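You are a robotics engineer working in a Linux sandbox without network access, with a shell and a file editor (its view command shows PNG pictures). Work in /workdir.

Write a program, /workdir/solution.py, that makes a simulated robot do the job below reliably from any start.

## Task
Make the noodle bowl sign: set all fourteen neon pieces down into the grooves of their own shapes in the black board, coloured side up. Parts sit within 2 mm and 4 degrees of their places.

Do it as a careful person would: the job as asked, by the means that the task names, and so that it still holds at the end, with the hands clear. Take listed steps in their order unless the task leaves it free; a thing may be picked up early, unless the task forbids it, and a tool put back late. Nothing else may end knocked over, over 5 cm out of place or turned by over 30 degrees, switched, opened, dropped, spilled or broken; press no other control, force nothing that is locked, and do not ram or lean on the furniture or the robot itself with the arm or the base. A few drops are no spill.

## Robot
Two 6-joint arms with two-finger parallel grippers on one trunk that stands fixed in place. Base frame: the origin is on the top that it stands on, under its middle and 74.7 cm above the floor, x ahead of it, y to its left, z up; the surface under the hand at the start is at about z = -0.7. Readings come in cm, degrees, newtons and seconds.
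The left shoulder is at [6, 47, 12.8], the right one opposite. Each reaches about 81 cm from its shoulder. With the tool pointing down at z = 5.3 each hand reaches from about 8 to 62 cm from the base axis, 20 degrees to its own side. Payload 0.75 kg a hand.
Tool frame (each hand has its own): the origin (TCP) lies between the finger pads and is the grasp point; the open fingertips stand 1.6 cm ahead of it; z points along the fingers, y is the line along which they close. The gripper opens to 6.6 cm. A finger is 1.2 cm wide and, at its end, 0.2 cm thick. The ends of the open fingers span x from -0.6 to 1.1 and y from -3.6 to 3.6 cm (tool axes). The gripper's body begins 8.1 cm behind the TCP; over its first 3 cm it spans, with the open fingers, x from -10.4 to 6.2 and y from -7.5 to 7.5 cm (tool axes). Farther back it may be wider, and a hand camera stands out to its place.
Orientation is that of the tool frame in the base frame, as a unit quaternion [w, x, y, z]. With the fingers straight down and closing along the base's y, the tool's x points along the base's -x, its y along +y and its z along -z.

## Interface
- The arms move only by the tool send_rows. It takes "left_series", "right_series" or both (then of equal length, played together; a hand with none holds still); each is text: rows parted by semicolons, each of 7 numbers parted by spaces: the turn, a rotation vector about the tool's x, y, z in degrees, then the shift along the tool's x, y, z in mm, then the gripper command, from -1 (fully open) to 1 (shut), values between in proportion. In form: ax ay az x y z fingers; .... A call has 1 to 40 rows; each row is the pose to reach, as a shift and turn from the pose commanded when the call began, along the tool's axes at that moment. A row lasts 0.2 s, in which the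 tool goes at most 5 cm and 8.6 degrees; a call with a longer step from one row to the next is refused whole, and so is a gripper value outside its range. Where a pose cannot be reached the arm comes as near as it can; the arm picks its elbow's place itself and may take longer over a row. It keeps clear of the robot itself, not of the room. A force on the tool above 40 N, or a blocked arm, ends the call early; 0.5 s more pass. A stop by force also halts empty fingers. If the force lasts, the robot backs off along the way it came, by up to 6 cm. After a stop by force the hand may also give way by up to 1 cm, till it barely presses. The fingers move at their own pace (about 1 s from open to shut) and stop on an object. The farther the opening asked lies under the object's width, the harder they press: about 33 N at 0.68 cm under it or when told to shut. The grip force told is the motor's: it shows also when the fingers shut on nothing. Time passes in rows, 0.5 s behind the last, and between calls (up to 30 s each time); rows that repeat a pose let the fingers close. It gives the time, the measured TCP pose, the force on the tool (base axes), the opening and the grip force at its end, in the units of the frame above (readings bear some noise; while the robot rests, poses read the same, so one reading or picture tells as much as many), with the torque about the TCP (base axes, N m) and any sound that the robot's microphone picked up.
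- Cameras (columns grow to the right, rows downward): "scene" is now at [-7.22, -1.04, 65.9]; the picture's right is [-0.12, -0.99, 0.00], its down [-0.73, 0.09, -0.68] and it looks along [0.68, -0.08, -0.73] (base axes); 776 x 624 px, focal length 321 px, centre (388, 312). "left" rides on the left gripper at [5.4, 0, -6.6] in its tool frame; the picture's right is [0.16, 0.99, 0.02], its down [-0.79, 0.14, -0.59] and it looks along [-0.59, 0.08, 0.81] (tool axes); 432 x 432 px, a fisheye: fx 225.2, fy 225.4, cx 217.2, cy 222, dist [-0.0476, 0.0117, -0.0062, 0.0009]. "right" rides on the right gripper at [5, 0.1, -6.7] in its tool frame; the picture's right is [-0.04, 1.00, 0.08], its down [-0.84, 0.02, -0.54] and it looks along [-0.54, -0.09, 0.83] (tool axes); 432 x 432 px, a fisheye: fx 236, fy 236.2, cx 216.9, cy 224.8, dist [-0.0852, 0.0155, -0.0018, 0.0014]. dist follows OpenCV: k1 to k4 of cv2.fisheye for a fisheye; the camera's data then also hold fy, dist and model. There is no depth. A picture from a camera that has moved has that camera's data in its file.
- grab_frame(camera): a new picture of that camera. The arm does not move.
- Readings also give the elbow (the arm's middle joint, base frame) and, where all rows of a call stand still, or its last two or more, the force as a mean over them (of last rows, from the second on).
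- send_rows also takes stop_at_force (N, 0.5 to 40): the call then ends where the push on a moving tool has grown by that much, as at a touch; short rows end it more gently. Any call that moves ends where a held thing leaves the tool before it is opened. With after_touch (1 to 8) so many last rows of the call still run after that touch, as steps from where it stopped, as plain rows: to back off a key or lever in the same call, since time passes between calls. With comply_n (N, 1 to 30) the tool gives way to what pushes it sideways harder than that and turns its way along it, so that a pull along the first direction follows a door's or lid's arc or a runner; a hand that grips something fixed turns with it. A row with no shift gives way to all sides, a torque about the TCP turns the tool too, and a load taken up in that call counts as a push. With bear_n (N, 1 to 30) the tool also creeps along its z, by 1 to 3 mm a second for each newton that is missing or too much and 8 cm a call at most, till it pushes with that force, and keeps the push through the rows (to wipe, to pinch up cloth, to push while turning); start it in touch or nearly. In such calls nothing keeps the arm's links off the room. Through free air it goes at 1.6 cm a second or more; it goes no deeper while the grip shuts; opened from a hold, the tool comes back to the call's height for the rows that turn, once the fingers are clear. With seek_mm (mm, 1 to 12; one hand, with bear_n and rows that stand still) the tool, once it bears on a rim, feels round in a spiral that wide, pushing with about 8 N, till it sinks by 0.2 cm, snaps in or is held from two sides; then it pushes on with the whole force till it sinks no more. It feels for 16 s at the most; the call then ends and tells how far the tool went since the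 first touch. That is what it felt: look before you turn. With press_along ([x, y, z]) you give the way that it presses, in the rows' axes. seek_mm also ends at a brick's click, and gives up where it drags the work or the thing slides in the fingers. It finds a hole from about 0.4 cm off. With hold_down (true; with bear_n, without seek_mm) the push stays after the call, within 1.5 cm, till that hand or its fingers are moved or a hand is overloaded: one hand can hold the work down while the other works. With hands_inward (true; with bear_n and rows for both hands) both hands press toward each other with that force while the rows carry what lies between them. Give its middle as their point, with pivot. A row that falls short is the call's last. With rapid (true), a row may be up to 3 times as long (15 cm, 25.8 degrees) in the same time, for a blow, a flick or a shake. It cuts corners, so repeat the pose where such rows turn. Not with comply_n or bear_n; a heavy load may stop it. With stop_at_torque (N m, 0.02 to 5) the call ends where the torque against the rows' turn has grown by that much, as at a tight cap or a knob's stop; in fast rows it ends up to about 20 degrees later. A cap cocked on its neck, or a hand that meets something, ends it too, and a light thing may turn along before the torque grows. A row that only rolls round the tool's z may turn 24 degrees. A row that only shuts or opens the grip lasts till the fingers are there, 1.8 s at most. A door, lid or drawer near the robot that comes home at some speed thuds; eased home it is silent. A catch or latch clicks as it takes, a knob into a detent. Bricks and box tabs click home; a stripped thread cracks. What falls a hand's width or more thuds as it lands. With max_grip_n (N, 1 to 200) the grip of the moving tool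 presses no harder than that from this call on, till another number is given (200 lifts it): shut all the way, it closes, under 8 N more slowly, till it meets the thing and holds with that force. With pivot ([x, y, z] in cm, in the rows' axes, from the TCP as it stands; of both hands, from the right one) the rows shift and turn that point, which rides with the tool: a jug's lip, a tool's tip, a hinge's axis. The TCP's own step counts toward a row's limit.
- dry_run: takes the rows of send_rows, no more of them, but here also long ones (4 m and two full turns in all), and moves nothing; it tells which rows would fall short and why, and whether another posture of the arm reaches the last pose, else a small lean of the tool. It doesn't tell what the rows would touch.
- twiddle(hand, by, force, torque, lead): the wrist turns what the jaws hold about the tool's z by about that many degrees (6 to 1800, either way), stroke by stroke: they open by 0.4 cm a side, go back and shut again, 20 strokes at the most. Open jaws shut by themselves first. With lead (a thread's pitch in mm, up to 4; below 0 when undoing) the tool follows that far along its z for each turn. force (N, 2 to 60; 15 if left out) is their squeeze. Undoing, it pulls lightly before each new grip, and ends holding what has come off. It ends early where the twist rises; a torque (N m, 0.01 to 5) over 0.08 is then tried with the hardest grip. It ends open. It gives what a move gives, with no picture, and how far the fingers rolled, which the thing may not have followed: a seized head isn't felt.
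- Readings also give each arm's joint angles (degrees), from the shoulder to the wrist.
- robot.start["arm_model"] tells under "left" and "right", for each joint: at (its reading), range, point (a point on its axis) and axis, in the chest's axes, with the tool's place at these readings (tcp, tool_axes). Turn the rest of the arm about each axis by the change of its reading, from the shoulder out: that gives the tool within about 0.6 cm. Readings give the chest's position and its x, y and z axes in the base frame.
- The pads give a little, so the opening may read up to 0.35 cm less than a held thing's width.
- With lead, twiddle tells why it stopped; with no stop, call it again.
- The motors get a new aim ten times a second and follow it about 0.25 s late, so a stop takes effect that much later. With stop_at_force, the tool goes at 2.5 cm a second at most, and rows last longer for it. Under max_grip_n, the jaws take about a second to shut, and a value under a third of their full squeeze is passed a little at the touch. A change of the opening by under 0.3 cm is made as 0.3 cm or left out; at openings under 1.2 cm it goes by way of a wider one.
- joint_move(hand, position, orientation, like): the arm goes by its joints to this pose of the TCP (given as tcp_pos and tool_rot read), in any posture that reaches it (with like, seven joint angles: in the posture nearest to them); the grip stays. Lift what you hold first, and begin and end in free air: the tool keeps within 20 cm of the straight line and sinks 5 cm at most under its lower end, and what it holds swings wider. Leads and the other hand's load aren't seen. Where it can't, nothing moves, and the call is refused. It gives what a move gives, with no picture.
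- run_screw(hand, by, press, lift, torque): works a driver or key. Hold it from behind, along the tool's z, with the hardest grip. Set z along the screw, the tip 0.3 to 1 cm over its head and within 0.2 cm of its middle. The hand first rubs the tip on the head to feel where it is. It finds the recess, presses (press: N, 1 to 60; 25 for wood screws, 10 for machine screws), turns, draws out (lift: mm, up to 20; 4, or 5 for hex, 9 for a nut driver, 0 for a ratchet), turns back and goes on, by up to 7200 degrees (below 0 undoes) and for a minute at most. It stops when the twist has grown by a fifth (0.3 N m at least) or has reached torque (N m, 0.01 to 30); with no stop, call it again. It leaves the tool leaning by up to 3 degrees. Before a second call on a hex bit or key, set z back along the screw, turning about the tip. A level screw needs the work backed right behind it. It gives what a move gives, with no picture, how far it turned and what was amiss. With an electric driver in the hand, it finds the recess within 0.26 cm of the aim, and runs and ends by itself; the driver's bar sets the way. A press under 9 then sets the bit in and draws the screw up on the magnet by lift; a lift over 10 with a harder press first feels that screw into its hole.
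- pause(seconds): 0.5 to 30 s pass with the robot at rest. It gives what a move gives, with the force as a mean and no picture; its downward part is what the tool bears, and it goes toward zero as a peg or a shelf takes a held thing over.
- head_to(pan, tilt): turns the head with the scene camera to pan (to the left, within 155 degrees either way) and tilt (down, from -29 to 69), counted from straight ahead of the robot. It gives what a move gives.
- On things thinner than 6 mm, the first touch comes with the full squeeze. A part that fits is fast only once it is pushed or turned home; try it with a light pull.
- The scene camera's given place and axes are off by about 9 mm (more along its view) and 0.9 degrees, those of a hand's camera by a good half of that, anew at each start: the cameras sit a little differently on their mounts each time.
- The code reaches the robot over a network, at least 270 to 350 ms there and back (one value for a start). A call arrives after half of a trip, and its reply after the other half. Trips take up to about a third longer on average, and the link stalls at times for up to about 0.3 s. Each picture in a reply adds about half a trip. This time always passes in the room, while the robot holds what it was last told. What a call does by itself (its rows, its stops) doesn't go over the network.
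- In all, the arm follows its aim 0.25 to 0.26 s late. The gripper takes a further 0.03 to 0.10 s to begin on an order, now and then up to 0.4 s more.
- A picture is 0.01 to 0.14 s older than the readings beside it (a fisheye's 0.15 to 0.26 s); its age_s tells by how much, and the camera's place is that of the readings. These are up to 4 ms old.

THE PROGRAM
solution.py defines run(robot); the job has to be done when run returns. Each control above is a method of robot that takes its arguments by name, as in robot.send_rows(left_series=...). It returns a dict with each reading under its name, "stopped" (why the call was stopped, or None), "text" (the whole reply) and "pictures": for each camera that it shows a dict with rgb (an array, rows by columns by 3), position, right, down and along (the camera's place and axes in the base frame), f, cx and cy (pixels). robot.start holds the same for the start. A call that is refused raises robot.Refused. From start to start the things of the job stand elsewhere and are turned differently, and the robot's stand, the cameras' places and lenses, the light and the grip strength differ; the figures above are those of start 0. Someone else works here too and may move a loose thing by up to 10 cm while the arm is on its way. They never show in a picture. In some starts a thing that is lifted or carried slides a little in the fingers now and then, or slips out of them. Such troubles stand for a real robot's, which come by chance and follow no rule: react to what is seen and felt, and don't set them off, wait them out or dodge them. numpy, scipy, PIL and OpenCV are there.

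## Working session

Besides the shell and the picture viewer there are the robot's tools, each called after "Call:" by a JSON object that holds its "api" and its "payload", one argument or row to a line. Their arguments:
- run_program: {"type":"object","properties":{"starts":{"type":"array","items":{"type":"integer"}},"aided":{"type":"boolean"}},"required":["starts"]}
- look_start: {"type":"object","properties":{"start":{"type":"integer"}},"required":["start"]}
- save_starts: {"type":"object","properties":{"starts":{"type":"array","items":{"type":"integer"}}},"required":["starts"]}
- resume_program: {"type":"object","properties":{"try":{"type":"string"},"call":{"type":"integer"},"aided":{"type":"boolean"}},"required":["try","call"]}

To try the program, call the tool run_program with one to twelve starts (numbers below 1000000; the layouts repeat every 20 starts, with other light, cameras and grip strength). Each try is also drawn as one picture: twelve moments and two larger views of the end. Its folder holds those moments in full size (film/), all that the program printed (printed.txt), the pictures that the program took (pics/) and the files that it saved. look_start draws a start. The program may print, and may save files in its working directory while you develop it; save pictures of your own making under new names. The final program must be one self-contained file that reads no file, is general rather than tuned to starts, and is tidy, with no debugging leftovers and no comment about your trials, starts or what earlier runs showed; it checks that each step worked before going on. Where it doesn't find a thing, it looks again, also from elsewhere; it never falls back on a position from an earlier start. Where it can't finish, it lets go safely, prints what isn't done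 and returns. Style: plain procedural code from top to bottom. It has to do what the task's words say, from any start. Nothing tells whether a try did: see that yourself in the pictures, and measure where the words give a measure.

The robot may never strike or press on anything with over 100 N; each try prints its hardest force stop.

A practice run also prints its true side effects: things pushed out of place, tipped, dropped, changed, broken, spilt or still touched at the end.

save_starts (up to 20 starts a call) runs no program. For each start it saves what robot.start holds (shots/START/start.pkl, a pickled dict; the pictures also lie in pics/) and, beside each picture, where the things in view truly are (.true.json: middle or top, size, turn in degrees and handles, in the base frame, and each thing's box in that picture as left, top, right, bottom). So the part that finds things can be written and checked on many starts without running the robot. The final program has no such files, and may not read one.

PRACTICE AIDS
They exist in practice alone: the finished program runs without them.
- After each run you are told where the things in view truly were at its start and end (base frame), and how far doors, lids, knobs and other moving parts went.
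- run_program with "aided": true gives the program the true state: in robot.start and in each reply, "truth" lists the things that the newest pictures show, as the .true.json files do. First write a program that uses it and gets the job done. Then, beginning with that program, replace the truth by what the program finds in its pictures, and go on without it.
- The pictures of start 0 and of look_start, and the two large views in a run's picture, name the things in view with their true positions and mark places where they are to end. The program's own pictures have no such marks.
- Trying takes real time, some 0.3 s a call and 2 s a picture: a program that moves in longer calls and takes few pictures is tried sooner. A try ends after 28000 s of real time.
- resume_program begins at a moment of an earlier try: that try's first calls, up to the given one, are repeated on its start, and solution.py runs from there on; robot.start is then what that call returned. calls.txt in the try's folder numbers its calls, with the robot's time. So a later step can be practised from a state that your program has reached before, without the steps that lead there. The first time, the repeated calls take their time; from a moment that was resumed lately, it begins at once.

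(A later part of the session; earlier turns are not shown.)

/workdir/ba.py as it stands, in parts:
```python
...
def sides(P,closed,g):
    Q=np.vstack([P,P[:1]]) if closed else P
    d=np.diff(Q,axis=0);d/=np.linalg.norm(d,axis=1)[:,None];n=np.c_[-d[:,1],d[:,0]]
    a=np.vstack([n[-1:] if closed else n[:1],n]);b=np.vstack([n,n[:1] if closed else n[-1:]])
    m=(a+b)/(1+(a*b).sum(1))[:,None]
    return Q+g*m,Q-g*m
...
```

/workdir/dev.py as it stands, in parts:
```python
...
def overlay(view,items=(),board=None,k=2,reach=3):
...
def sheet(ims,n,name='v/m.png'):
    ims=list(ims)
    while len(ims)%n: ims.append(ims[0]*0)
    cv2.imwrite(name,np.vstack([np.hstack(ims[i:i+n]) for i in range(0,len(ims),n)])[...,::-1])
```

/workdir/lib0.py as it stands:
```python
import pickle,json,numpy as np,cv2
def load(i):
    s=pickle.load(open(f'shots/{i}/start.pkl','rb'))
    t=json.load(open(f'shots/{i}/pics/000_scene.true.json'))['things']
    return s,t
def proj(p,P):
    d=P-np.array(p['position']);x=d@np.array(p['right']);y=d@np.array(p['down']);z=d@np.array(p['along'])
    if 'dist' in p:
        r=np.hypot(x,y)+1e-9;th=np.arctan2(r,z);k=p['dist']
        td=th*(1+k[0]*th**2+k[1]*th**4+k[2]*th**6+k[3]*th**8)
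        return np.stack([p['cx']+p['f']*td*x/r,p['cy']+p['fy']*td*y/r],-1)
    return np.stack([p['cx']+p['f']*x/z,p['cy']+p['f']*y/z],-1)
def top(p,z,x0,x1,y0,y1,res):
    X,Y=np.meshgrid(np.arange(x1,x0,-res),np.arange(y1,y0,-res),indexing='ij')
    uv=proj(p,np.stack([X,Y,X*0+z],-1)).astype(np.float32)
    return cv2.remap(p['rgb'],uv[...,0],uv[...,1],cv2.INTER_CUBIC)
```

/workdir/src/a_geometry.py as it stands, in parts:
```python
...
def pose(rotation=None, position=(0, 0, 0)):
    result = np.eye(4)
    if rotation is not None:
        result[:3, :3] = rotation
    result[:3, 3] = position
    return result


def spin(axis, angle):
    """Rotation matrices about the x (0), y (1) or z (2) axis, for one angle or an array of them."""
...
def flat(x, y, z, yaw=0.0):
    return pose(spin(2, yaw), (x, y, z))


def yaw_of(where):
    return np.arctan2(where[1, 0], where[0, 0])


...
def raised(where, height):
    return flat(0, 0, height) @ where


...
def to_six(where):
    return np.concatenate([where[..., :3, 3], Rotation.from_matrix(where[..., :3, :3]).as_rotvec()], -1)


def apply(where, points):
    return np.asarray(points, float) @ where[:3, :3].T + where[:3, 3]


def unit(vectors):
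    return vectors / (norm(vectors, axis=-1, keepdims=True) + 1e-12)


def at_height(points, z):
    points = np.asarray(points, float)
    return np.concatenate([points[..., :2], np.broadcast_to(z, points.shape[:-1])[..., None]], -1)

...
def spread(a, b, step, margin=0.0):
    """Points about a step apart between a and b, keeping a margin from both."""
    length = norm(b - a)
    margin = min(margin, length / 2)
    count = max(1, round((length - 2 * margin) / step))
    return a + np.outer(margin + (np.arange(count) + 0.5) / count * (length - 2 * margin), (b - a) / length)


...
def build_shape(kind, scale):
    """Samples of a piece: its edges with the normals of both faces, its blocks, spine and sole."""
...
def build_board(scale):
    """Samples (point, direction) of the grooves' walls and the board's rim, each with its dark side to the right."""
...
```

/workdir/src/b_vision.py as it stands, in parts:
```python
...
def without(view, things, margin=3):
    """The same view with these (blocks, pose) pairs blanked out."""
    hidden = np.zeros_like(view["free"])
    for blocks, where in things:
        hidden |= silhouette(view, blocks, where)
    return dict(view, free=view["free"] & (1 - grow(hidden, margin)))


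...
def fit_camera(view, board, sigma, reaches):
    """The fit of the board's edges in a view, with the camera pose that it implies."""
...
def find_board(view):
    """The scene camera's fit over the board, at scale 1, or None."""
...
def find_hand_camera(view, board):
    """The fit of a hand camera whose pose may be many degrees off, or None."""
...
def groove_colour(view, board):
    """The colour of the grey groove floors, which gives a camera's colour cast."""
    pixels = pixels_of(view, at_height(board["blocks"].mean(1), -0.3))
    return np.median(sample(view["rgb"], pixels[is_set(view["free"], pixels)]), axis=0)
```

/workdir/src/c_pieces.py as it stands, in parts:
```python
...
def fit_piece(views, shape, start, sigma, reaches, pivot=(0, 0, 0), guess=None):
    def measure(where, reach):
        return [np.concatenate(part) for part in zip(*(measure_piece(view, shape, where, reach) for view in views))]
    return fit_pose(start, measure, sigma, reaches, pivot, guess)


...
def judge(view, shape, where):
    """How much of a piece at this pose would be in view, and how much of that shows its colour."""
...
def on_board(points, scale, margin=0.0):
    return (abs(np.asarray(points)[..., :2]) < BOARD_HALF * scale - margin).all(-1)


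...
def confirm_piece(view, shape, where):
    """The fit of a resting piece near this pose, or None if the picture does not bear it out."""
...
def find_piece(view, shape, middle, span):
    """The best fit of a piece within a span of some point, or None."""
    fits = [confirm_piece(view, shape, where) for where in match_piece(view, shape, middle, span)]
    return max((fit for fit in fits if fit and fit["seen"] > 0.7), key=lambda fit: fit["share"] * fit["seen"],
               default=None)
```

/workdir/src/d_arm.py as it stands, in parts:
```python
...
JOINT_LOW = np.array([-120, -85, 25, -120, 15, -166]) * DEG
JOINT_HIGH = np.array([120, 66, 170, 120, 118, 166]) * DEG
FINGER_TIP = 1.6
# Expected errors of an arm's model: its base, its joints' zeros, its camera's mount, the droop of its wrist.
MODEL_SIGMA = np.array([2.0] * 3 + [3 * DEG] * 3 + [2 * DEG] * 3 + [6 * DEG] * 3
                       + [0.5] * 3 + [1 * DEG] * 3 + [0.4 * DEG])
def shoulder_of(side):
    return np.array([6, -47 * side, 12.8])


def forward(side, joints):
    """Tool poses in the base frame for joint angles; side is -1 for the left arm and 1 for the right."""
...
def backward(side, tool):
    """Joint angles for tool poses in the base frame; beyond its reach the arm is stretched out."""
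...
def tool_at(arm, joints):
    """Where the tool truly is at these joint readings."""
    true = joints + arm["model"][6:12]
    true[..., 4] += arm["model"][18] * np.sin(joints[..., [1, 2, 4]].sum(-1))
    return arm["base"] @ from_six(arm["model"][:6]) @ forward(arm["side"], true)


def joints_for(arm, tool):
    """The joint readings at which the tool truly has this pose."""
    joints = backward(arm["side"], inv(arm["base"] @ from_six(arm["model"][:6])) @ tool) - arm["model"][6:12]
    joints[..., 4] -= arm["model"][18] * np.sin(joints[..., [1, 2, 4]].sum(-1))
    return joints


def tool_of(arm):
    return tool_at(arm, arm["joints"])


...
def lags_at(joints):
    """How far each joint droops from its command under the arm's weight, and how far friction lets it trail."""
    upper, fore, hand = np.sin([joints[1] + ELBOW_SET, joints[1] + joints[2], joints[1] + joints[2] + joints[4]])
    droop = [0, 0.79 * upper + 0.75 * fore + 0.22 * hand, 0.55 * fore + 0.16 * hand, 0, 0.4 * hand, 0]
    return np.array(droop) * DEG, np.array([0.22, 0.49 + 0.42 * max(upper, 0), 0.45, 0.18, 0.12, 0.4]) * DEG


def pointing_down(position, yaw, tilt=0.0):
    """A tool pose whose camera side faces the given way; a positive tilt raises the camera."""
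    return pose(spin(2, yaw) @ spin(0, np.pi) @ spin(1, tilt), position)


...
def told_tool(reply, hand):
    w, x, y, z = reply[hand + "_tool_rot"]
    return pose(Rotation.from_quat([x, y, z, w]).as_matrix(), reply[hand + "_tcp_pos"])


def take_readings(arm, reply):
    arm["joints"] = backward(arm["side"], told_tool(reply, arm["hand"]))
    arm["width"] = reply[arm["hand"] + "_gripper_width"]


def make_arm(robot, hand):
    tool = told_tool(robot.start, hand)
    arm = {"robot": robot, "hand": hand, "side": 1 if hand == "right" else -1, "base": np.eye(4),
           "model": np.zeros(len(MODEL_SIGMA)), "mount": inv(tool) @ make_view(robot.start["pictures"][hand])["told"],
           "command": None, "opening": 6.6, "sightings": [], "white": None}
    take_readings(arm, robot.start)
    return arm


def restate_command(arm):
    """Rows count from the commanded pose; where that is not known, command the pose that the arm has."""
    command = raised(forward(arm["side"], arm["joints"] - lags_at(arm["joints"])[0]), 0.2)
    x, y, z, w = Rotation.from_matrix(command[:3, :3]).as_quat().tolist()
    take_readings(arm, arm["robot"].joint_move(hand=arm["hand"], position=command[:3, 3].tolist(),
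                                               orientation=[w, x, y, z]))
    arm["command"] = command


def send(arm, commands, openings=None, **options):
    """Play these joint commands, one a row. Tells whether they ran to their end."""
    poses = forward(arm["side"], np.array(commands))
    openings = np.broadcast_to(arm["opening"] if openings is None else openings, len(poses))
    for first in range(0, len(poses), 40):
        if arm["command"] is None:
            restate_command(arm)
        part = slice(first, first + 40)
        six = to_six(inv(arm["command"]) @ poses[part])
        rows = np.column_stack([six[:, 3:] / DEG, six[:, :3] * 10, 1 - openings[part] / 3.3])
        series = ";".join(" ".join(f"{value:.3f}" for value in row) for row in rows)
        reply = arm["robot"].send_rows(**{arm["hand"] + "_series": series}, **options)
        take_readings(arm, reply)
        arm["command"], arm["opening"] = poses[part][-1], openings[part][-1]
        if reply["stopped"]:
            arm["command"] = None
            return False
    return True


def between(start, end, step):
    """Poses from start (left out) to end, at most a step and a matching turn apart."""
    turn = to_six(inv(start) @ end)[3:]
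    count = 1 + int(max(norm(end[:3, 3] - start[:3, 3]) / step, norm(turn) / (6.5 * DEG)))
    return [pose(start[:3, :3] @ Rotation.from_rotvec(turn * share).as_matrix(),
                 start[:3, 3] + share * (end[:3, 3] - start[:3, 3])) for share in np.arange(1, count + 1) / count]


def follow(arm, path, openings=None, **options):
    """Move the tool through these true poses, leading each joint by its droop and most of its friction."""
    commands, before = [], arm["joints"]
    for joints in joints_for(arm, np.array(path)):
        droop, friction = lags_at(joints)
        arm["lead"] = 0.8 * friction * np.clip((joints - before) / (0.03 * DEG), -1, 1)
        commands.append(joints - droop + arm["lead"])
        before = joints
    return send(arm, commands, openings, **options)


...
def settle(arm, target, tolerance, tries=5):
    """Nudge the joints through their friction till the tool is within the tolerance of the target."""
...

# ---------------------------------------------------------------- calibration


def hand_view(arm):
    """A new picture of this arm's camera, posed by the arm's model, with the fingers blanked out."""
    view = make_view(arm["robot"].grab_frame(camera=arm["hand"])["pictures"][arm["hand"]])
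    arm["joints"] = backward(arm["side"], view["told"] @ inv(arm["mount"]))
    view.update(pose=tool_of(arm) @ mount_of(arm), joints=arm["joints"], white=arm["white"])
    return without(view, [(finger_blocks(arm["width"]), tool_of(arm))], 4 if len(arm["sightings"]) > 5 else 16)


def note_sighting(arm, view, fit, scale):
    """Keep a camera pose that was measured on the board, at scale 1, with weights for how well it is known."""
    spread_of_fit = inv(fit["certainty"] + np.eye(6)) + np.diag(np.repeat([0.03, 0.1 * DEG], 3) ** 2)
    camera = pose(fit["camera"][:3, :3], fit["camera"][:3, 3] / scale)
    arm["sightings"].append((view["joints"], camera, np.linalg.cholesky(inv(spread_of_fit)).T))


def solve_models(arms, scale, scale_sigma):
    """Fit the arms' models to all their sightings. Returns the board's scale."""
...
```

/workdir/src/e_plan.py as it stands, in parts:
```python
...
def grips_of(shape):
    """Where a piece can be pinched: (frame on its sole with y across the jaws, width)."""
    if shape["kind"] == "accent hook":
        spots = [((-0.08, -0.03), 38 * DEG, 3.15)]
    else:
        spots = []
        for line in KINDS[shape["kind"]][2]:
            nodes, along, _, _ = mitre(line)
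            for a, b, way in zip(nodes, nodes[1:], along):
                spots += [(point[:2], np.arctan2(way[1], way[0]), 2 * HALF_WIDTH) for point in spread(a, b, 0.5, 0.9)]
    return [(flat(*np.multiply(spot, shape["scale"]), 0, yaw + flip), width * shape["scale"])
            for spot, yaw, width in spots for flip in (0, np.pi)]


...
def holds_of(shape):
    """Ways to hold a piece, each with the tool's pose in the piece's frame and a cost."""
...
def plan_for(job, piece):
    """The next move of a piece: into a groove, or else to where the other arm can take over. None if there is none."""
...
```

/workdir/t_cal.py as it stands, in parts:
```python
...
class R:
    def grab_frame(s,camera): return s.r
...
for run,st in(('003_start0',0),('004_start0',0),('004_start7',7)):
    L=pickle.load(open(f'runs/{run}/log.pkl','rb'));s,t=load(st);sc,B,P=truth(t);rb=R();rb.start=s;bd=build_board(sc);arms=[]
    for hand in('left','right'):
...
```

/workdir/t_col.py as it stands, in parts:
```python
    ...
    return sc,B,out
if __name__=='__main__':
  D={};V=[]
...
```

```bash
cd /workdir && python3 - <<'EOF'
import re
def sub(f,a,b):
    s=open(f).read();assert a in s,(f,a);open(f,'w').write(s.replace(a,b))
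sub('src/e_plan.py','[((-0.08, -0.03), 38 * DEG, 3.15)]','[((-0.52, -0.23), 45 * DEG, 3.3)]')
sub('src/e_plan.py','''            for a, b, way in zip(nodes, nodes[1:], along):
                spots += [(point[:2], np.arctan2(way[1], way[0]), 2 * HALF_WIDTH) for point in spread(a, b, 0.5, 0.9)]
''','''            places = [(nodes[0] + 0.45 * along[0], along[0]), (nodes[-1] - 0.45 * along[-1], along[-1])]
            places += [(point, way) for a, b, way in zip(nodes, nodes[1:], along) for point in spread(a, b, 0.3, 0.9)]
            spots += [(point[:2], np.arctan2(way[1], way[0]), 2 * HALF_WIDTH) for point, way in places]
''')
s=open('src/d_arm.py').read()
a=s.index('def make_arm');b=s.index('def between')
s=s[:a]+'''def make_arm(robot, hand):
    tool = told_tool(robot.start, hand)
    arm = {"robot": robot, "hand": hand, "side": 1 if hand == "right" else -1, "base": np.eye(4),
           "model": np.zeros(len(MODEL_SIGMA)), "mount": inv(tool) @ make_view(robot.start["pictures"][hand])["told"],
           "command": tool, "adrift": True, "lead": np.zeros(6), "opening": WIDE_OPEN, "sightings": [], "white": None}
    take_readings(arm, robot.start)
    return arm


def restate_command(arm):
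    """Rows count from the commanded pose. After a stop that is only roughly known, so it is set anew in free air."""
    if arm["adrift"]:
        x, y, z, w = Rotation.from_matrix(arm["command"][:3, :3]).as_quat().tolist()
        take_readings(arm, arm["robot"].joint_move(
            hand=arm["hand"], position=arm["command"][:3, 3].tolist(), orientation=[w, x, y, z],
            like=np.insert(arm["joints"] / DEG, 2, 0).tolist()))
        arm["adrift"] = False


def send(arm, commands, openings=None, **options):
    """Play these joint commands, one a row. Tells whether they ran to their end."""
    poses = forward(arm["side"], np.array(commands))
    openings = np.broadcast_to(arm["opening"] if openings is None else openings, len(poses))
    for first in range(0, len(poses), 40):
        part = slice(first, first + 40)
        six = to_six(inv(arm["command"]) @ poses[part])
        rows = np.column_stack([six[:, 3:] / DEG, six[:, :3] * 10, 1 - 2 * openings[part] / WIDE_OPEN])
        series = ";".join(" ".join(f"{value:.3f}" for value in row) for row in rows)
        reply = arm["robot"].send_rows(**{arm["hand"] + "_series": series}, **options)
        take_readings(arm, reply)
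        arm["command"], arm["opening"] = poses[part][-1], openings[part][-1]
        if reply["stopped"] or "bear_n" in options:
            arm["command"] = forward(arm["side"], arm["joints"] - lags_at(arm["joints"])[0])
            arm["adrift"], arm["lead"] = True, np.zeros(6)
            return False
    return True


'''+s[b:]
s=s.replace('FINGER_TIP = 1.6\n','WIDE_OPEN = 6.6\n# How far each joint gives per N cm.\nGIVE = 1 / np.array([10000, 30000, 38000, 3000, 14000, 3000])\n')
s=s.replace('''def follow(arm, path, openings=None, **options):
    """Move the tool through these true poses, leading each joint by its droop and most of its friction."""
    commands, before = [], arm["joints"]
    for joints in joints_for(arm, np.array(path)):
''','''def follow(arm, path, openings=None, pushes=0.0, **options):
    """Move the tool through these true poses, leading each joint by its droop, by most of its friction
    and by what it gives under a downward push in N."""
    commands, before = [], arm["joints"]
    for joints, push in zip(joints_for(arm, np.array(path)), np.broadcast_to(pushes, len(path))):
        levers = (forward(arm["side"], joints)[2, 3] - forward(arm["side"], joints + 1e-4 * np.eye(6))[:, 2, 3]) / 1e-4
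''').replace('commands.append(joints - droop + arm["lead"])','commands.append(joints - droop + arm["lead"] + push * levers * GIVE)')
s=s.replace('''# ---------------------------------------------------------------- calibration
''','''
def within_reach(arm, target):
    """The target, drawn toward the shoulder as far as the arm needs and kept inside the joints' limits."""
    inward = 0.5 * unit(at_height(apply(arm["base"], shoulder_of(arm["side"])) - target[:3, 3], 0))
    joints = joints_for(arm, np.array([pose(position=k * inward) @ target for k in range(80)]))
    return tool_at(arm, np.clip(joints[np.argmax(joints[:, 2] > JOINT_LOW[2])], JOINT_LOW, JOINT_HIGH))


def go_straight(arm, target, step, opening=None):
    done = follow(arm, between(tool_of(arm), target, step), opening)
    if done:
        restate_command(arm)
    return done


def travel(arm, target, opening=WIDE_OPEN):
    """Take the empty hand to a pose above the work, by a way that stays well over the pieces."""
    start, target = tool_of(arm), within_reach(arm, target)
    up, over = (within_reach(arm, raised(end, max(0, 10 - end[2, 3]))) for end in (start, target))
    first, last = joints_for(arm, up), joints_for(arm, over)
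    fine = tool_at(arm, np.linspace(first, last, 21))
    pace = 20 * to_six(inv(fine[:-1]) @ fine[1:])
    count = 2 + int(max(norm(pace[:, :3], axis=1).max() / 3, norm(pace[:, 3:], axis=1).max() / (6 * DEG)))
    rise = between(start, up, 2)
    rest = [*tool_at(arm, np.linspace(first, last, count)[1:]), *between(over, target, 2)]
    done = follow(arm, rise + rest, [arm["opening"]] * len(rise) + [opening] * len(rest))
    if done:
        restate_command(arm)
    return done

# ---------------------------------------------------------------- calibration
''').replace('(6.5 * DEG)','(5 * DEG)')
open('src/d_arm.py','w').write(s)
EOF
cat > src/f_look.py <<'EOF'
# ---------------------------------------------------------------- getting to know the work

# Views of the board for calibration: (ahead, toward the arm's own side, height, wrist twist, tilt, roll).
CALIBRATION_VIEWS = [(-3, 6, 18, 0, 0, 0), (-10, -6, 13, 50, 15, 10), (6, 10, 11, 100, -15, -10),
                     (-9, 12, 15, 150, 25, 0), (2, -4, 9, 140, 10, -12), (-8, 2, 8, 40, 0, 0),
                     (0, 19, 18, -20, -12, 0), (4, -2, 12, -70, -10, 12), (-10, 8, 10, -115, 0, -12),
                     (5, 3, 13, -155, 28, 5)]


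def facing_pose(arm, position, twist, tilt=0.0):
    """A downward tool pose; at a twist of zero its camera looks away from the shoulder."""
    inward = apply(arm["base"], shoulder_of(arm["side"])) - position
    return pointing_down(position, np.arctan2(inward[1], inward[0]) + twist, tilt)


def park(arm):
    spot = apply(arm["base"], (30, -58 * arm["side"], 22))
    if norm(tool_of(arm)[:3, 3] - spot) > 5:
        travel(arm, facing_pose(arm, spot, -arm["side"] * arm["joints"][5]))


def make_way(job, arm):
    for other in job["arms"]:
        if other is not arm:
            park(other)


def scene_view(robot):
    return make_view(robot.grab_frame(camera="scene")["pictures"]["scene"])


def locate_board(job):
    """Find the board with the scene camera; its size is a first guess, from the table's height."""
    for pan, tilt in ((0, 52), (12, 58), (-12, 46)):
        job["robot"].head_to(pan=pan, tilt=tilt)
        view = scene_view(job["robot"])
        fit = find_board(view)
        if fit:
            job["scale"] = np.clip((view["told"][2, 3] - 0.8) / fit["camera"][2, 3], 0.88, 1.12)
            job["base"] = pose(fit["camera"][:3, :3], fit["camera"][:3, 3] * job["scale"]) @ inv(view["told"])
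            job["scene"] = {"camera": fit["camera"], "told": view["told"],
                            "white": groove_colour(dict(view, pose=fit["camera"]), build_board(1.0))}
            for arm in job["arms"]:
                arm["base"] = job["base"]
            return True
    return False


def calibrate(job, arm):
    """Fit this arm's model to views of the board from all sides."""
    make_way(job, arm)
    middle = inv(job["base"])[:3, 3]
    for ahead, aside, height, twist, tilt, roll in CALIBRATION_VIEWS:
        spot = at_height(apply(job["base"], middle + (ahead, -aside * arm["side"], 0)), height)
        travel(arm, facing_pose(arm, spot, twist * DEG, tilt * DEG) @ pose(spin(0, roll * DEG)))
        view, board = hand_view(arm), build_board(job["scale"])
        fit = find_hand_camera(view, board)
        if fit:
            if arm["white"] is None:
                arm["white"] = groove_colour(dict(view, pose=fit["camera"]), board)
            note_sighting(arm, view, fit, job["scale"])
            job["scale"] = solve_models(job["arms"], job["scale"], 0.02)
    return len(arm["sightings"]) > 6


def clear_view(job, view, piece=None):
    """The view with all known pieces but this one blanked out; for a white piece, the empty grooves too."""
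    things = [(other["shape"]["blocks"], other["pose"]) for other in job["pieces"]
              if other is not piece and other["pose"] is not None]
    return without(view, things, 1 if view["dist"] is None else 2)


def find_missing(job, view, middle, span):
    """Search a view for the pieces whose place is not known, the large ones first."""
    for piece in job["pieces"]:
        if piece["pose"] is None:
            clear = clear_view(job, view, piece)
            if piece["shape"]["colour"] == "white":
                clear = without(clear, [(job["board"]["blocks"], np.eye(4))], 1)
            fit = find_piece(clear, piece["shape"], middle, span)
            if fit:
                piece["pose"] = fit["pose"]


def look(job, arm):
    """Take a picture with a hand camera and bring the loose pieces in it up to date. Returns those confirmed."""
    view, confirmed = hand_view(arm), []
    camera = view["pose"][:3, 3]
    for piece in job["pieces"]:
        if piece["pose"] is None or piece["groove"] is not None:
            continue
        clear = clear_view(job, view, piece)
        seen, filled = judge(clear, piece["shape"], piece["pose"])
        if seen < 0.45 or norm((piece["pose"][:3, 3] - camera)[:2]) > 1.1 * camera[2]:
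            continue
        fit = (confirm_piece(clear, piece["shape"], piece["pose"])
               or find_piece(clear, piece["shape"], piece["pose"][:2, 3], piece["shape"]["radius"] + 12))
        if fit:
            piece["pose"] = fit["pose"]
            confirmed.append(piece["name"])
        elif filled < 0.7:
            piece["pose"] = None
    find_missing(job, view, camera, 1.3 * camera[2])
    return confirmed


def look_from_head(job):
    scene = job["scene"]
    view = scene_view(job["robot"])
    camera = pose(scene["camera"][:3, :3], scene["camera"][:3, 3] * job["scale"])
    view.update(pose=camera @ inv(scene["told"]) @ view["told"], white=scene["white"])
    find_missing(job, view, (0, 0), 66)


def survey(job, thorough=False):
    """Look for missing pieces from the head, then with the hand cameras over the trays and the board."""
    make_way(job, None)
    look_from_head(job)
    middle = inv(job["base"])[:3, 3]
    for arm in job["arms"]:
        for k, (ahead, aside) in enumerate(((-7, 32), (8, 32), (8, 10), (-10, 10), (-18, 22), (16, 22), (0, 46))):
            if (thorough and k < 2) or any(piece["pose"] is None for piece in job["pieces"]):
                make_way(job, arm)
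                spot = at_height(apply(job["base"], middle + (ahead, -aside * arm["side"], 0)), 20)
                travel(arm, facing_pose(arm, spot, 0, 8 * DEG))
                look(job, arm)

EOF
cat > src/g_job.py <<'EOF'
# ---------------------------------------------------------------- picking and placing

CARRY_HEIGHT = 2.8


def pick(job, piece, plan):
    arm, hold = plan["arm"], plan["hold"]
    make_way(job, arm)
    planned = piece["pose"]
    travel(arm, raised(planned @ hold["tool"], 4 + piece["shape"]["radius"]))
    if piece["name"] not in look(job, arm) or norm(to_six(inv(planned) @ piece["pose"]) * [1, 1, 1, 5, 5, 5]) > 1:
        return False
    above = raised(piece["pose"] @ hold["tool"], 2.2)
    go_straight(arm, above, 1.5, plan["pick_opening"])
    settle(arm, above, 0.2, 2)
    look(job, arm)
    if piece["pose"] is None or norm(to_six(inv(planned) @ piece["pose"]) * [1, 1, 1, 5, 5, 5]) > 1:
        return False
    target = piece["pose"] @ hold["tool"]
    go_straight(arm, raised(target, 1.3), 0.4)
    settle(arm, raised(target, 1.3), 0.12)
    note("pre", six(inv(target) @ tool_of(arm)))
    go_straight(arm, target, 0.4)
    note("down", six(inv(target) @ tool_of(arm)))
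    settle(arm, target, 0.12, 3)
    note("set", six(inv(target) @ tool_of(arm)))
    set_fingers(arm, 0.0)
    piece["held"] = inv(tool_of(arm)) @ piece["pose"]
    note("shut", arm["width"], six(inv(target) @ tool_of(arm)))
    go_straight(arm, raised(tool_of(arm), CARRY_HEIGHT - piece["pose"][2, 3]), 0.8)
    return arm["width"] > 0.5


def set_fingers(arm, opening):
    send(arm, [backward(arm["side"], arm["command"])] * 4, opening)


def carry(arm, held, goal):
    start = tool_of(arm) @ held
    first, last = arm["joints"], joints_for(arm, goal @ inv(held))
    rough = arm["side"] * (last[0] - last[5] - first[0] + first[5])
    turn = (yaw_of(goal) - yaw_of(start) - rough + np.pi) % (2 * np.pi) - np.pi + rough
    count = 3 + int(1.3 * max(norm(goal[:3, 3] - start[:3, 3]) / 2.5, abs(turn) / (6 * DEG)))
    shares = np.linspace(0, 1, count + 1)[1:]
    shares -= 0.3 * np.sin(2 * np.pi * shares) / (2 * np.pi)
    path = [within_reach(arm, flat(*(start[:3, 3] + share * (goal - start)[:3, 3]), yaw_of(start) + share * turn)
                         @ inv(held)) for share in shares]
    return follow(arm, path)


def look_at_held(job, piece, arm):
    view = hand_view(arm)
    tool = tool_of(arm)
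    pad = apply(inv(piece["held"]), (0.4, 0, 1.1))
    clear = clear_view(job, view, piece)
    fit = fit_piece([view], piece["shape"], tool @ piece["held"], (0.2, 0.2, 0.1, 3 * DEG, 3 * DEG, 3 * DEG),
                    (12, 10, 8, 6, 4, 3, 2, 2), pad)
    note("held", fit["hits"], round(fit["share"], 2), fit["moved"] * [10, 10, 10, 57, 57, 57], fit["doubt"] * [10, 10, 10, 57, 57, 57])
    piece["held"] = inv(tool) @ fit["pose"]
    piece["pose"] = fit["pose"]
    board = fit_camera(without(clear, [(piece["shape"]["blocks"], piece["pose"])], 8), job["board"], (0.1, 0.3 * DEG), (5, 4, 3, 2, 2))
    note("board", board["hits"], round(board["share"], 2), six(inv(tool) @ board["pose"] @ tool))
    keep("held", view, piece, fit, board)
    return board["pose"]


def place(job, piece, plan):
    arm, goal = plan["arm"], plan["goal"]
    look_at_held(job, piece, arm)
    top = raised(goal, -goal[2, 3])
    if not carry(arm, piece["held"], raised(top, CARRY_HEIGHT)):
        return False
    look_at_held(job, piece, arm)
    go_straight(arm, raised(top, 0.6) @ inv(piece["held"]), 0.6)
    for attempt in range(4):
        shift = look_at_held(job, piece, arm)
        target = shift @ top @ inv(piece["held"])
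        def err():
            return six(inv(shift @ top) @ tool_of(arm) @ piece["held"])
        for k in range(8):
            note("  s", err())
            if settle(arm, raised(target, 0.25), 0.05, 1):
                break
        note("aim", err())
        follow(arm, [raised(target, h) for h in (0.15, 0.05, -0.05, -0.15, -0.15, -0.15, -0.15)], pushes=(0, 0, 0, 0, 2, 4, 4))
        note("PECK", err())
        if plan["groove"] is None or err()[2] < -3:
            break
        t = np.arange(1, 37)
        radius = 0.3 * np.minimum(t / 24, (36 - t) / 6).clip(0, 1)
        path = [shift @ top @ flat(r * np.cos(k), r * np.sin(k), -0.15, 0.7 * r / piece["shape"]["radius"] * np.sin(1.7 * k)) @ inv(piece["held"]) for k, r in zip(t, radius)]
        follow(arm, path, pushes=3)
        note("WIGGLE", err())
        if err()[2] < -3:
            break
        if attempt % 2:
            send(arm, [backward(arm["side"], arm["command"])] * 3, bear_n=8, seek_mm=4, press_along=(-arm["command"][2, :3]).tolist())
            note("SEEK", err())
            if err()[2] < -3:
                break
        go_straight(arm, raised(target, 0.6), 0.3)
    follow(arm, [tool_of(arm)] * 4, pushes=(5, 8, 10, 10))
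    note("PRESS", err())
    shift = look_at_held(job, piece, arm)
    note("SEEN", err())
    follow(arm, [tool_of(arm)] * 2)
    set_fingers(arm, plan["place_opening"])
    go_straight(arm, raised(tool_of(arm), 3), 0.6)
    piece["groove"] = plan["groove"]
    go_straight(arm, within_reach(arm, raised(tool_of(arm), 1 + piece["shape"]["radius"])), 2, WIDE_OPEN)
    view = hand_view(arm)
    fit = confirm_piece(clear_view(job, view, piece), piece["shape"], piece["pose"])
    note("AFTER", fit and six(inv(goal) @ fit["pose"]))
    keep("after", view, piece, fit, None)
    if fit:
        piece["pose"] = fit["pose"]
    return bool(fit)


def run(robot):
    job = {"robot": robot, "arms": [make_arm(robot, hand) for hand in ("left", "right")]}
    for arm in job["arms"]:
        restate_command(arm)
        park(arm)
    if not locate_board(job) or not all(calibrate(job, arm) for arm in job["arms"]):
        return
    job["board"] = build_board(job["scale"])
    shapes = sorted((build_shape(groove[0], job["scale"]) for groove in GROOVES), key=lambda shape: -len(shape["spine"]))
    job["pieces"] = [{"name": k, "shape": shape, "holds": holds_of(shape), "pose": None, "groove": None, "tries": 0}
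                     for k, shape in enumerate(shapes)]
    watch(job)
    survey(job, True)
    for _ in range(26):
        if any(piece["pose"] is None for piece in job["pieces"]):
            survey(job)
        options = [(piece, plan_for(job, piece)) for piece in job["pieces"] if piece["pose"] is not None and piece["groove"] is None and piece["tries"] < 4]
        options = [option for option in options if option[1]]
        if not options:
            break
        piece, plan = min(options, key=lambda o: (not on_board(o[0]["pose"][:3, 3], job["scale"]), o[1]["groove"] is not None, o[0]["shape"]["kind"] != "accent hook", o[1]["arm"]["side"]))
        piece["tries"] += 1
        note("=====", piece["shape"]["kind"], plan["arm"]["hand"], plan["groove"], round(plan["cost"], 1), "tilt", round(np.arcsin(plan["hold"]["tool"][2, 0]) / DEG))
        if not pick(job, piece, plan):
            note("PICK FAILED")
        elif not place(job, piece, plan):
            note("PLACE FAILED")
            piece["pose"] = piece["groove"] = None
    make_way(job, None)
EOF
cat > devtail.py <<'EOF'


# ======== development wrapper
import pickle as _pk, time as _tm, traceback as _tb
np.set_printoptions(linewidth=200, suppress=True, precision=1, floatmode='fixed')
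_LOG = open('notes.txt', 'w'); _KEEP = []; _CALLS = []; _JOB = []
def six(T): return to_six(T) * [10, 10, 10, 1 / DEG, 1 / DEG, 1 / DEG]
def note(*a): print(len(_CALLS), *a, file=_LOG, flush=True)
def watch(job):
    _JOB.append(job); note('scale', job['scale'])
    for a in job['arms']: note(a['hand'], a['model'] / np.where(MODEL_SIGMA < .2, DEG, .1))
def keep(tag, view, piece, fit, board):
    v = {k: x for k, x in view.items() if k not in ('rgb', 'grey', 'free')}; v['free'] = np.packbits(view['free'])
    _KEEP.append(dict(tag=tag, call=view.get('call'), view=v, kind=piece['shape']['kind'], scale=piece['shape']['scale'], pose=piece['pose'], held=piece.get('held'), fit=fit, board=board,
                      others=[(p['shape']['kind'], p['pose']) for p in _JOB[0]['pieces'] if p is not piece]))
_make_view = make_view
def make_view(p): return dict(_make_view(p), call=len(_CALLS))
class _Robot:
    def __init__(s, r): s._r = r; s.start = r.start; s.Refused = r.Refused
    def __getattr__(s, n):
        def f(**kw):
            try: r = getattr(s._r, n)(**kw)
            except s.Refused as e:
                note('REFUSED', n, e); raise
            d = {k: v for k, v in r.items() if k != 'pictures'}
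            for c, p in (r.get('pictures') or {}).items(): d['pic'] = dict(p, rgb=cv2.imencode('.png', p['rgb'])[1])
            _CALLS.append((n, kw, d))
            if r.get('stopped'): note('STOPPED', n, r['stopped'])
            return r
        return f
_run = run
def run(robot):
    t = _tm.time()
    try: _run(_Robot(robot))
    except Exception: note(_tb.format_exc()); print(_tb.format_exc()[-700:])
    arms = [{k: v for k, v in a.items() if k != 'robot'} for j in _JOB for a in j['arms']]
    _pk.dump((_CALLS, _KEEP, arms), open('log.pkl', 'wb'))
    print('calls', len(_CALLS), 'real', round(_tm.time() - t))
EOF
cat > mk.sh <<'EOF'
#!/bin/bash
cd /workdir
cat src/*.py > solution.py
[ "$1" = final ] || cat devtail.py >> solution.py
python3 -m py_compile solution.py && wc -l solution.py
EOF
chmod +x mk.sh; ./mk.sh
```

```text
1246 solution.py
```

Call:
{"api": "run_program", "payload": {
  "starts": [0,1],
  "aided": true
}}

```text
start 0: the program ran to its end; ended at 188 s after 81 calls; force stops 0; side effects: neon hook is still touched; picture: runs/006_start0/film.png
truly, at the start (base frame, cm): grooved sign board middle [35.8, -7.4, -0.1], turned -91.0 degrees; neon bowl arc middle [45.9, 28.2, 0.7], turned 107.0 degrees; neon rim bar middle [38.1, -45.7, 0.7], turned -3.0 degrees; neon foot bar middle [22.7, 32.4, 0.7], turned 72.0 degrees; neon zigzag middle [38.9, 23.4, 0.7], turned -82.0 degrees; neon steam wave middle [30.7, 32.9, 0.7], turned -75.0 degrees; neon steam wave middle [31.7, 28.2, 0.7], turned -111.0 degrees; neon steam wave middle [30.4, 21.4, 0.7], turned 59.0 degrees; neon chopstick bar middle [44.2, -42.0, 0.7], turned 176.0 degrees; neon chopstick bar middle [27.0, -40.2, 0.7], turned 161.0 degrees; neon long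 bar middle [34.2, -50.8, 0.7], turned 173.0 degrees; neon letter p middle [36.4, -34.6, 0.7], turned 109.0 degrees; neon letter h middle [49.4, -35.4, 0.7], turned -29.0 degrees; neon letter o middle [26.2, -33.4, 0.7], turned -11.0 degrees; neon accent hook middle [26.0, 20.3, 0.7], turned -141.0 degrees; grey parts tray middle [37.0, 26.5, 0.0], turned -88.0 degrees
truly, at the end (base frame, cm): grooved sign board middle [35.8, -7.4, -0.1], turned -91.0 degrees; neon bowl arc middle [45.9, 28.2, 0.7], turned 107.0 degrees; neon rim bar middle [38.1, -45.7, 0.7], turned -3.0 degrees; neon foot bar middle [22.7, 32.4, 0.7], turned 72.0 degrees; neon zigzag middle [38.9, 23.4, 0.7], turned -82.0 degrees; neon steam wave middle [30.7, 32.9, 0.7], turned -75.0 degrees; neon steam wave middle [31.7, 28.2, 0.7], turned -111.0 degrees; neon steam wave middle [30.4, 21.4, 0.7], turned 59.0 degrees; neon chopstick bar middle [44.2, -42.0, 0.7], turned 176.0 degrees; neon chopstick bar middle [27.0, -40.2, 0.7], turned 161.0 degrees; neon long bar middle [34.2, -50.8, 0.7], turned 173.0 degrees; neon letter p middle [36.4, -34.6, 0.7], turned 109.0 degrees; neon letter h middle [49.4, -35.4, 0.7], turned -29.0 degrees; neon letter o middle [26.2, -33.4, 0.7], turned -11.0 degrees; neon accent hook middle [30.4, -21.2, 1.4], turned -91.0 degrees; brown parts tray middle [36.5, -41.1, 0.0], turned -95.0 degrees
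^^^^^^^^^^^^^
  File "solution.py", line 1152, in place
    follow(arm, path, pushes=3)
    ~~~~~~^^^^^^^^^^^^^^^^^^^^^
  File "solution.py", line 725, in follow
    return send(arm, commands, openings, **options)
  File "solution.py", line 697, in send
    reply = arm["robot"].send_rows(**{arm["hand"] + "_series": series}, **options)
  File "solution.py", line 1230, in f
    try: r = getattr(s._r, n)(**kw)
             ~~~~~~~~~~~~~~~~^^^^^^
           ~~~~~~~~~~~~^^
Refused: row 28 steps farther than a row can; nothing moved

calls 80 real 133

start 1: the program ran to its end; ended at 249 s after 122 calls; force stops 0; side effects: neon hook is still touched; picture: runs/006_start1/film.png
truly, at the start (base frame, cm): grooved sign board middle [39.8, -5.5, 0.5], turned -90.0 degrees; neon bowl arc middle [48.9, 27.8, 1.2], turned -92.0 degrees; neon rim bar middle [40.2, -45.1, 1.2], turned 177.0 degrees; neon foot bar middle [24.1, 33.9, 1.2], turned -72.0 degrees; neon zigzag middle [40.3, 26.1, 1.2], turned 91.0 degrees; neon steam wave middle [30.4, 34.0, 1.2], turned 126.0 degrees; neon steam wave middle [29.8, 28.3, 1.2], turned -31.0 degrees; neon steam wave middle [33.4, 22.1, 1.2], turned 91.0 degrees; neon chopstick bar middle [42.7, -39.5, 1.2], turned 178.0 degrees; neon chopstick bar middle [29.9, -40.3, 1.2], turned -15.0 degrees; neon long bar middle [36.7, -50.0, 1.2], turned 179.0 degrees; neon letter p middle [49.5, -33.0, 1.2], turned 52.0 degrees; neon letter h middle [38.0, -33.8, 1.2], turned -100.0 degrees; neon letter o middle [28.0, -34.0, 1.2], turned 85.0 degrees; neon accent hook middle [25.0, 22.0, 1.2], turned -159.0 degrees; grey parts tray middle [37.2, 27.9, 0.6], turned -88.0 degrees
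truly, at the end (base frame, cm): grooved sign board middle [39.8, -5.5, 0.5], turned -90.0 degrees; neon bowl arc middle [48.9, 27.8, 1.2], turned -92.0 degrees; neon rim bar middle [40.2, -45.1, 1.2], turned 177.0 degrees; neon foot bar middle [24.1, 33.9, 1.2], turned -72.0 degrees; neon zigzag middle [40.3, 26.1, 1.2], turned 91.0 degrees; neon steam wave middle [30.4, 34.0, 1.2], turned 126.0 degrees; neon steam wave middle [29.8, 28.3, 1.2], turned -31.0 degrees; neon steam wave middle [33.4, 22.1, 1.2], turned 91.0 degrees; neon chopstick bar middle [42.7, -39.5, 1.2], turned 178.0 degrees; neon chopstick bar middle [29.9, -40.3, 1.2], turned -15.0 degrees; neon long bar middle [36.7, -50.0, 1.2], turned 179.0 degrees; neon letter p middle [49.5, -33.0, 1.2], turned 52.0 degrees; neon letter h middle [38.0, -33.8, 1.2], turned -100.0 degrees; neon letter o middle [28.0, -34.0, 1.2], turned 85.0 degrees; neon accent hook middle [34.8, -19.4, 2.0], turned -90.0 degrees; brown parts tray middle [37.4, -40.2, 0.6], turned -91.0 degrees
^^^^^^^^^^^^^
  File "solution.py", line 1152, in place
    follow(arm, path, pushes=3)
    ~~~~~~^^^^^^^^^^^^^^^^^^^^^
  File "solution.py", line 725, in follow
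    return send(arm, commands, openings, **options)
  File "solution.py", line 697, in send
    reply = arm["robot"].send_rows(**{arm["hand"] + "_series": series}, **options)
  File "solution.py", line 1230, in f
    try: r = getattr(s._r, n)(**kw)
             ~~~~~~~~~~~~~~~~^^^^^^
           ~~~~~~~~~~~~^^
Refused: row 28 steps farther than a row can; nothing moved

calls 121 real 189
```

```bash
cd /workdir && wc -l src/*; grep -v '^ ' runs/006_start0/notes.txt; grep -v '^ ' runs/006_start1/notes.txt; cat > show.py <<'EOF'
from dev import *
def loadrun(run):
    C,K,A=pickle.load(open(f'runs/{run}/log.pkl','rb'));return C,K,A
def picof(C,i):
    p=dict(C[i][2]['pic']);p['rgb']=cv2.imdecode(p['rgb'],1);return p
def viewof(C,k):
    v=make_view(picof(C,k['call']-1));sh=v['free'].shape;v.update(k['view']);v['free']=np.unpackbits(v['free'])[:sh[0]*sh[1]].reshape(sh);return v
if __name__=='__main__':
    C,K,A=loadrun(sys.argv[1]);ims=[];n=len(sys.argv)-2;z=2 if n<=2 else 1.4 if n<=6 else 1
    for c in map(int,sys.argv[2:]):
        ks=[k for k in K if k['call']==c]
        if ks:
            k=ks[-1];ims.append(overlay(viewof(C,k),[(build_shape(k['kind'],k['scale']),k['fit']['pose'] if k['fit'] else k['pose'])] if k['pose'] is not None else [],k=z))
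        else: ims.append(cv2.resize(picof(C,c-1)['rgb'],None,fx=z,fy=z,interpolation=cv2.INTER_CUBIC))
        cv2.putText(ims[-1],str(c),(5,25),0,.8,(255,255,0),2)
    sheet(ims,min(n,2 if z==2 else 3 if z>1 else 4))
EOF
```

```text
  230 src/a_geometry.py
  218 src/b_vision.py
  116 src/c_pieces.py
  251 src/d_arm.py
  118 src/e_plan.py
  127 src/f_look.py
  148 src/g_job.py
 1208 total
47 scale 1.034470730362281
47 left [-4.2  0.3 -1.6  1.3 -0.6 -1.1  0.8 -0.0 -0.3 -6.8 -0.3  0.7  2.3  0.5 -3.2 -0.7 -0.8 -0.0 -0.1]
47 right [ 4.2  0.6  4.7  0.7 -1.0 -0.6 -0.6  0.1 -0.1  3.5 -1.5  2.3  2.2  3.7  2.3  0.4  0.2  0.1 -0.1]
58 ===== accent hook right 13 3.9 tilt 35
65 pre [  7.4  -0.5 -10.6  -0.0   0.1  -0.2]
66 down [ 1.8  0.5 -2.7 -0.3  0.4 -0.0]
69 set [-2.9 -0.0  2.4  0.1 -0.5  0.1]
70 shut 3.29 [-0.2  0.4  1.6 -0.1  0.1  0.0]
72 held 50 0.89 [-1.8 -0.8  0.9  1.7 -0.2 -0.4] [0.1 0.1 0.7 1.7 1.5 0.5]
72 board 36 1.0 [-0.0  0.2 -0.2  0.0 -0.1 -0.1]
74 held 51 0.93 [ 0.0  0.0  0.1 -0.7  0.3 -0.1] [0.1 0.1 0.6 1.6 1.4 0.5]
74 board 432 0.99 [-0.1  0.3 -0.6 -0.0 -0.1 -0.1]
76 held 50 0.91 [-0.0  0.0  0.3 -0.1  0.1  0.0] [0.1 0.1 0.6 1.6 1.5 0.5]
76 board 344 0.99 [-0.3  0.2 -0.6 -0.0 -0.0 -0.1]
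76   s [ 1.3 -1.0  5.1 -0.3  0.1  0.0]
77   s [-0.4  1.7  0.4  0.4 -0.2 -0.3]
78   s [-0.4 -1.0  1.8 -0.1 -0.1  0.3]
79 aim [-0.1 -0.3  2.8 -0.0 -0.1  0.1]
80 PECK [ 0.5 -0.1 -0.3  0.3 -0.2  0.2]
80 REFUSED send_rows row 28 steps farther than a row can; nothing moved
80 Traceback (most recent call last):
Refused: row 28 steps farther than a row can; nothing moved

47 scale 1.0285001475548432
47 left [-12.4  -6.1  -7.1  -0.9   1.4   0.7   0.7  -0.4  -0.1   0.4  -0.3   0.5   1.5  -0.9   1.0   0.4  -0.3  -0.0   0.1]
47 right [-17.5  -4.5  -7.3  -1.6   1.4  -0.5   1.2  -0.2  -0.3  -3.0  -0.2  -1.8   3.8   0.4  -5.0   0.1  -0.4  -0.1  -0.0]
58 ===== accent hook left None 1.0 tilt 0
68 pre [ -0.1   0.3 -13.6   0.1  -0.1  -0.1]
69 down [ 0.6 -0.6 -1.2  0.1  0.2 -0.1]
70 set [-0.1  0.8 -0.3 -0.1  0.1 -0.0]
71 shut 3.28 [-1.0  0.2 -0.2  0.0 -0.2  0.1]
73 held 48 0.81 [ 0.8 -0.2 -0.2  0.4 -0.1  0.4] [0.2 0.2 0.7 1.6 1.8 0.9]
73 board 0 0.0 [-0.0  0.0  0.0  0.0 -0.0 -0.0]
76 held 43 0.73 [-0.0 -0.1 -0.2  0.3  0.2  0.4] [0.2 0.3 0.7 1.6 1.6 1.0]
76 board 374 0.99 [-0.2  0.7 -0.1 -0.0 -0.0 -0.0]
78 held 47 0.8 [-0.0 -0.1 -0.3  1.1  0.1 -0.4] [0.2 0.2 0.6 1.5 1.7 0.9]
78 board 297 0.99 [-0.4  0.5  0.6  0.0 -0.1 -0.0]
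78   s [-0.6  0.1  9.0  1.0  0.3 -0.6]
79   s [-2.0 -1.4  0.9 -0.2 -0.0 -0.1]
80   s [ 1.1  1.3  2.9  0.0 -0.1  0.0]
81   s [ 0.5  0.3  3.6 -0.2  0.1  0.0]
82   s [ 0.7 -0.0  3.7 -0.1 -0.1  0.0]
83   s [-0.9 -0.3  0.9  0.1 -0.1 -0.2]
84   s [-1.9  0.8  2.1  0.3  0.3 -0.1]
85   s [ 1.3 -0.1  3.0 -0.2 -0.2 -0.1]
86 aim [ 0.4  0.8  2.8  0.0 -0.1  0.0]
87 PECK [-0.6  0.2  0.8 -0.0 -0.0  0.0]
88 PRESS [-0.4  0.2  0.8 -0.0 -0.0  0.0]
89 held 47 0.81 [-0.1 -0.1 -0.2  0.7  0.0 -0.7] [0.2 0.3 0.6 1.9 1.9 1.0]
89 board 257 1.0 [-0.1  0.7 -0.0  0.0 -0.1 -0.0]
89 SEEN [-1.1  0.5  0.2  0.8  0.3 -0.8]
94 AFTER [-2.8  1.0  0.5  0.5  0.3 -0.5]
94 ===== accent hook right 13 0.5 tilt 0
103 pre [ -0.3  -0.3 -13.3  -0.1  -0.0   0.0]
104 down [ 0.7 -0.9 -0.8  0.4  0.3  0.2]
105 set [-0.1  0.0  1.0 -0.2 -0.1  0.2]
106 shut 3.28 [ 0.1 -0.4  0.9 -0.2 -0.2  0.2]
108 held 48 0.8 [ 0.1  0.2  0.0 -0.5 -1.1  0.1] [0.2 0.2 0.7 1.6 1.6 0.7]
108 board 342 0.99 [-0.1  0.2  0.1 -0.0 -0.0 -0.1]
110 held 48 0.81 [-0.0  0.0 -0.2  0.7 -0.3 -0.3] [0.2 0.2 0.6 1.6 1.7 0.7]
110 board 391 0.98 [ 0.3  0.2 -0.4 -0.0  0.0  0.0]
112 held 48 0.81 [-0.1 -0.1 -0.1  0.1 -0.7  0.1] [0.2 0.2 0.7 1.5 1.6 0.7]
112 board 293 0.97 [ 0.2  0.1 -0.1  0.1  0.0  0.0]
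112   s [-1.2 -0.1  7.1  0.0 -0.5  0.2]
113   s [ 0.5 -0.7 -1.5 -0.2  0.2 -0.1]
114   s [ 1.0  0.5  1.2  0.0 -0.4 -0.2]
115   s [-0.1  0.4  3.4  0.2  0.0 -0.2]
116   s [-0.6 -0.5  3.4 -0.1  0.1  0.3]
117   s [ 0.5  0.0  1.9  0.0 -0.1  0.1]
118   s [-1.0 -0.7  1.6 -0.1  0.2  0.0]
119   s [-0.4  0.2  3.1  0.0  0.1  0.1]
120 aim [ 0.7  0.6  2.7  0.1 -0.2  0.2]
121 PECK [ 0.4  0.4 -0.2  0.1 -0.0  0.0]
121 REFUSED send_rows row 28 steps farther than a row can; nothing moved
121 Traceback (most recent call last):
Refused: row 28 steps farther than a row can; nothing moved
```

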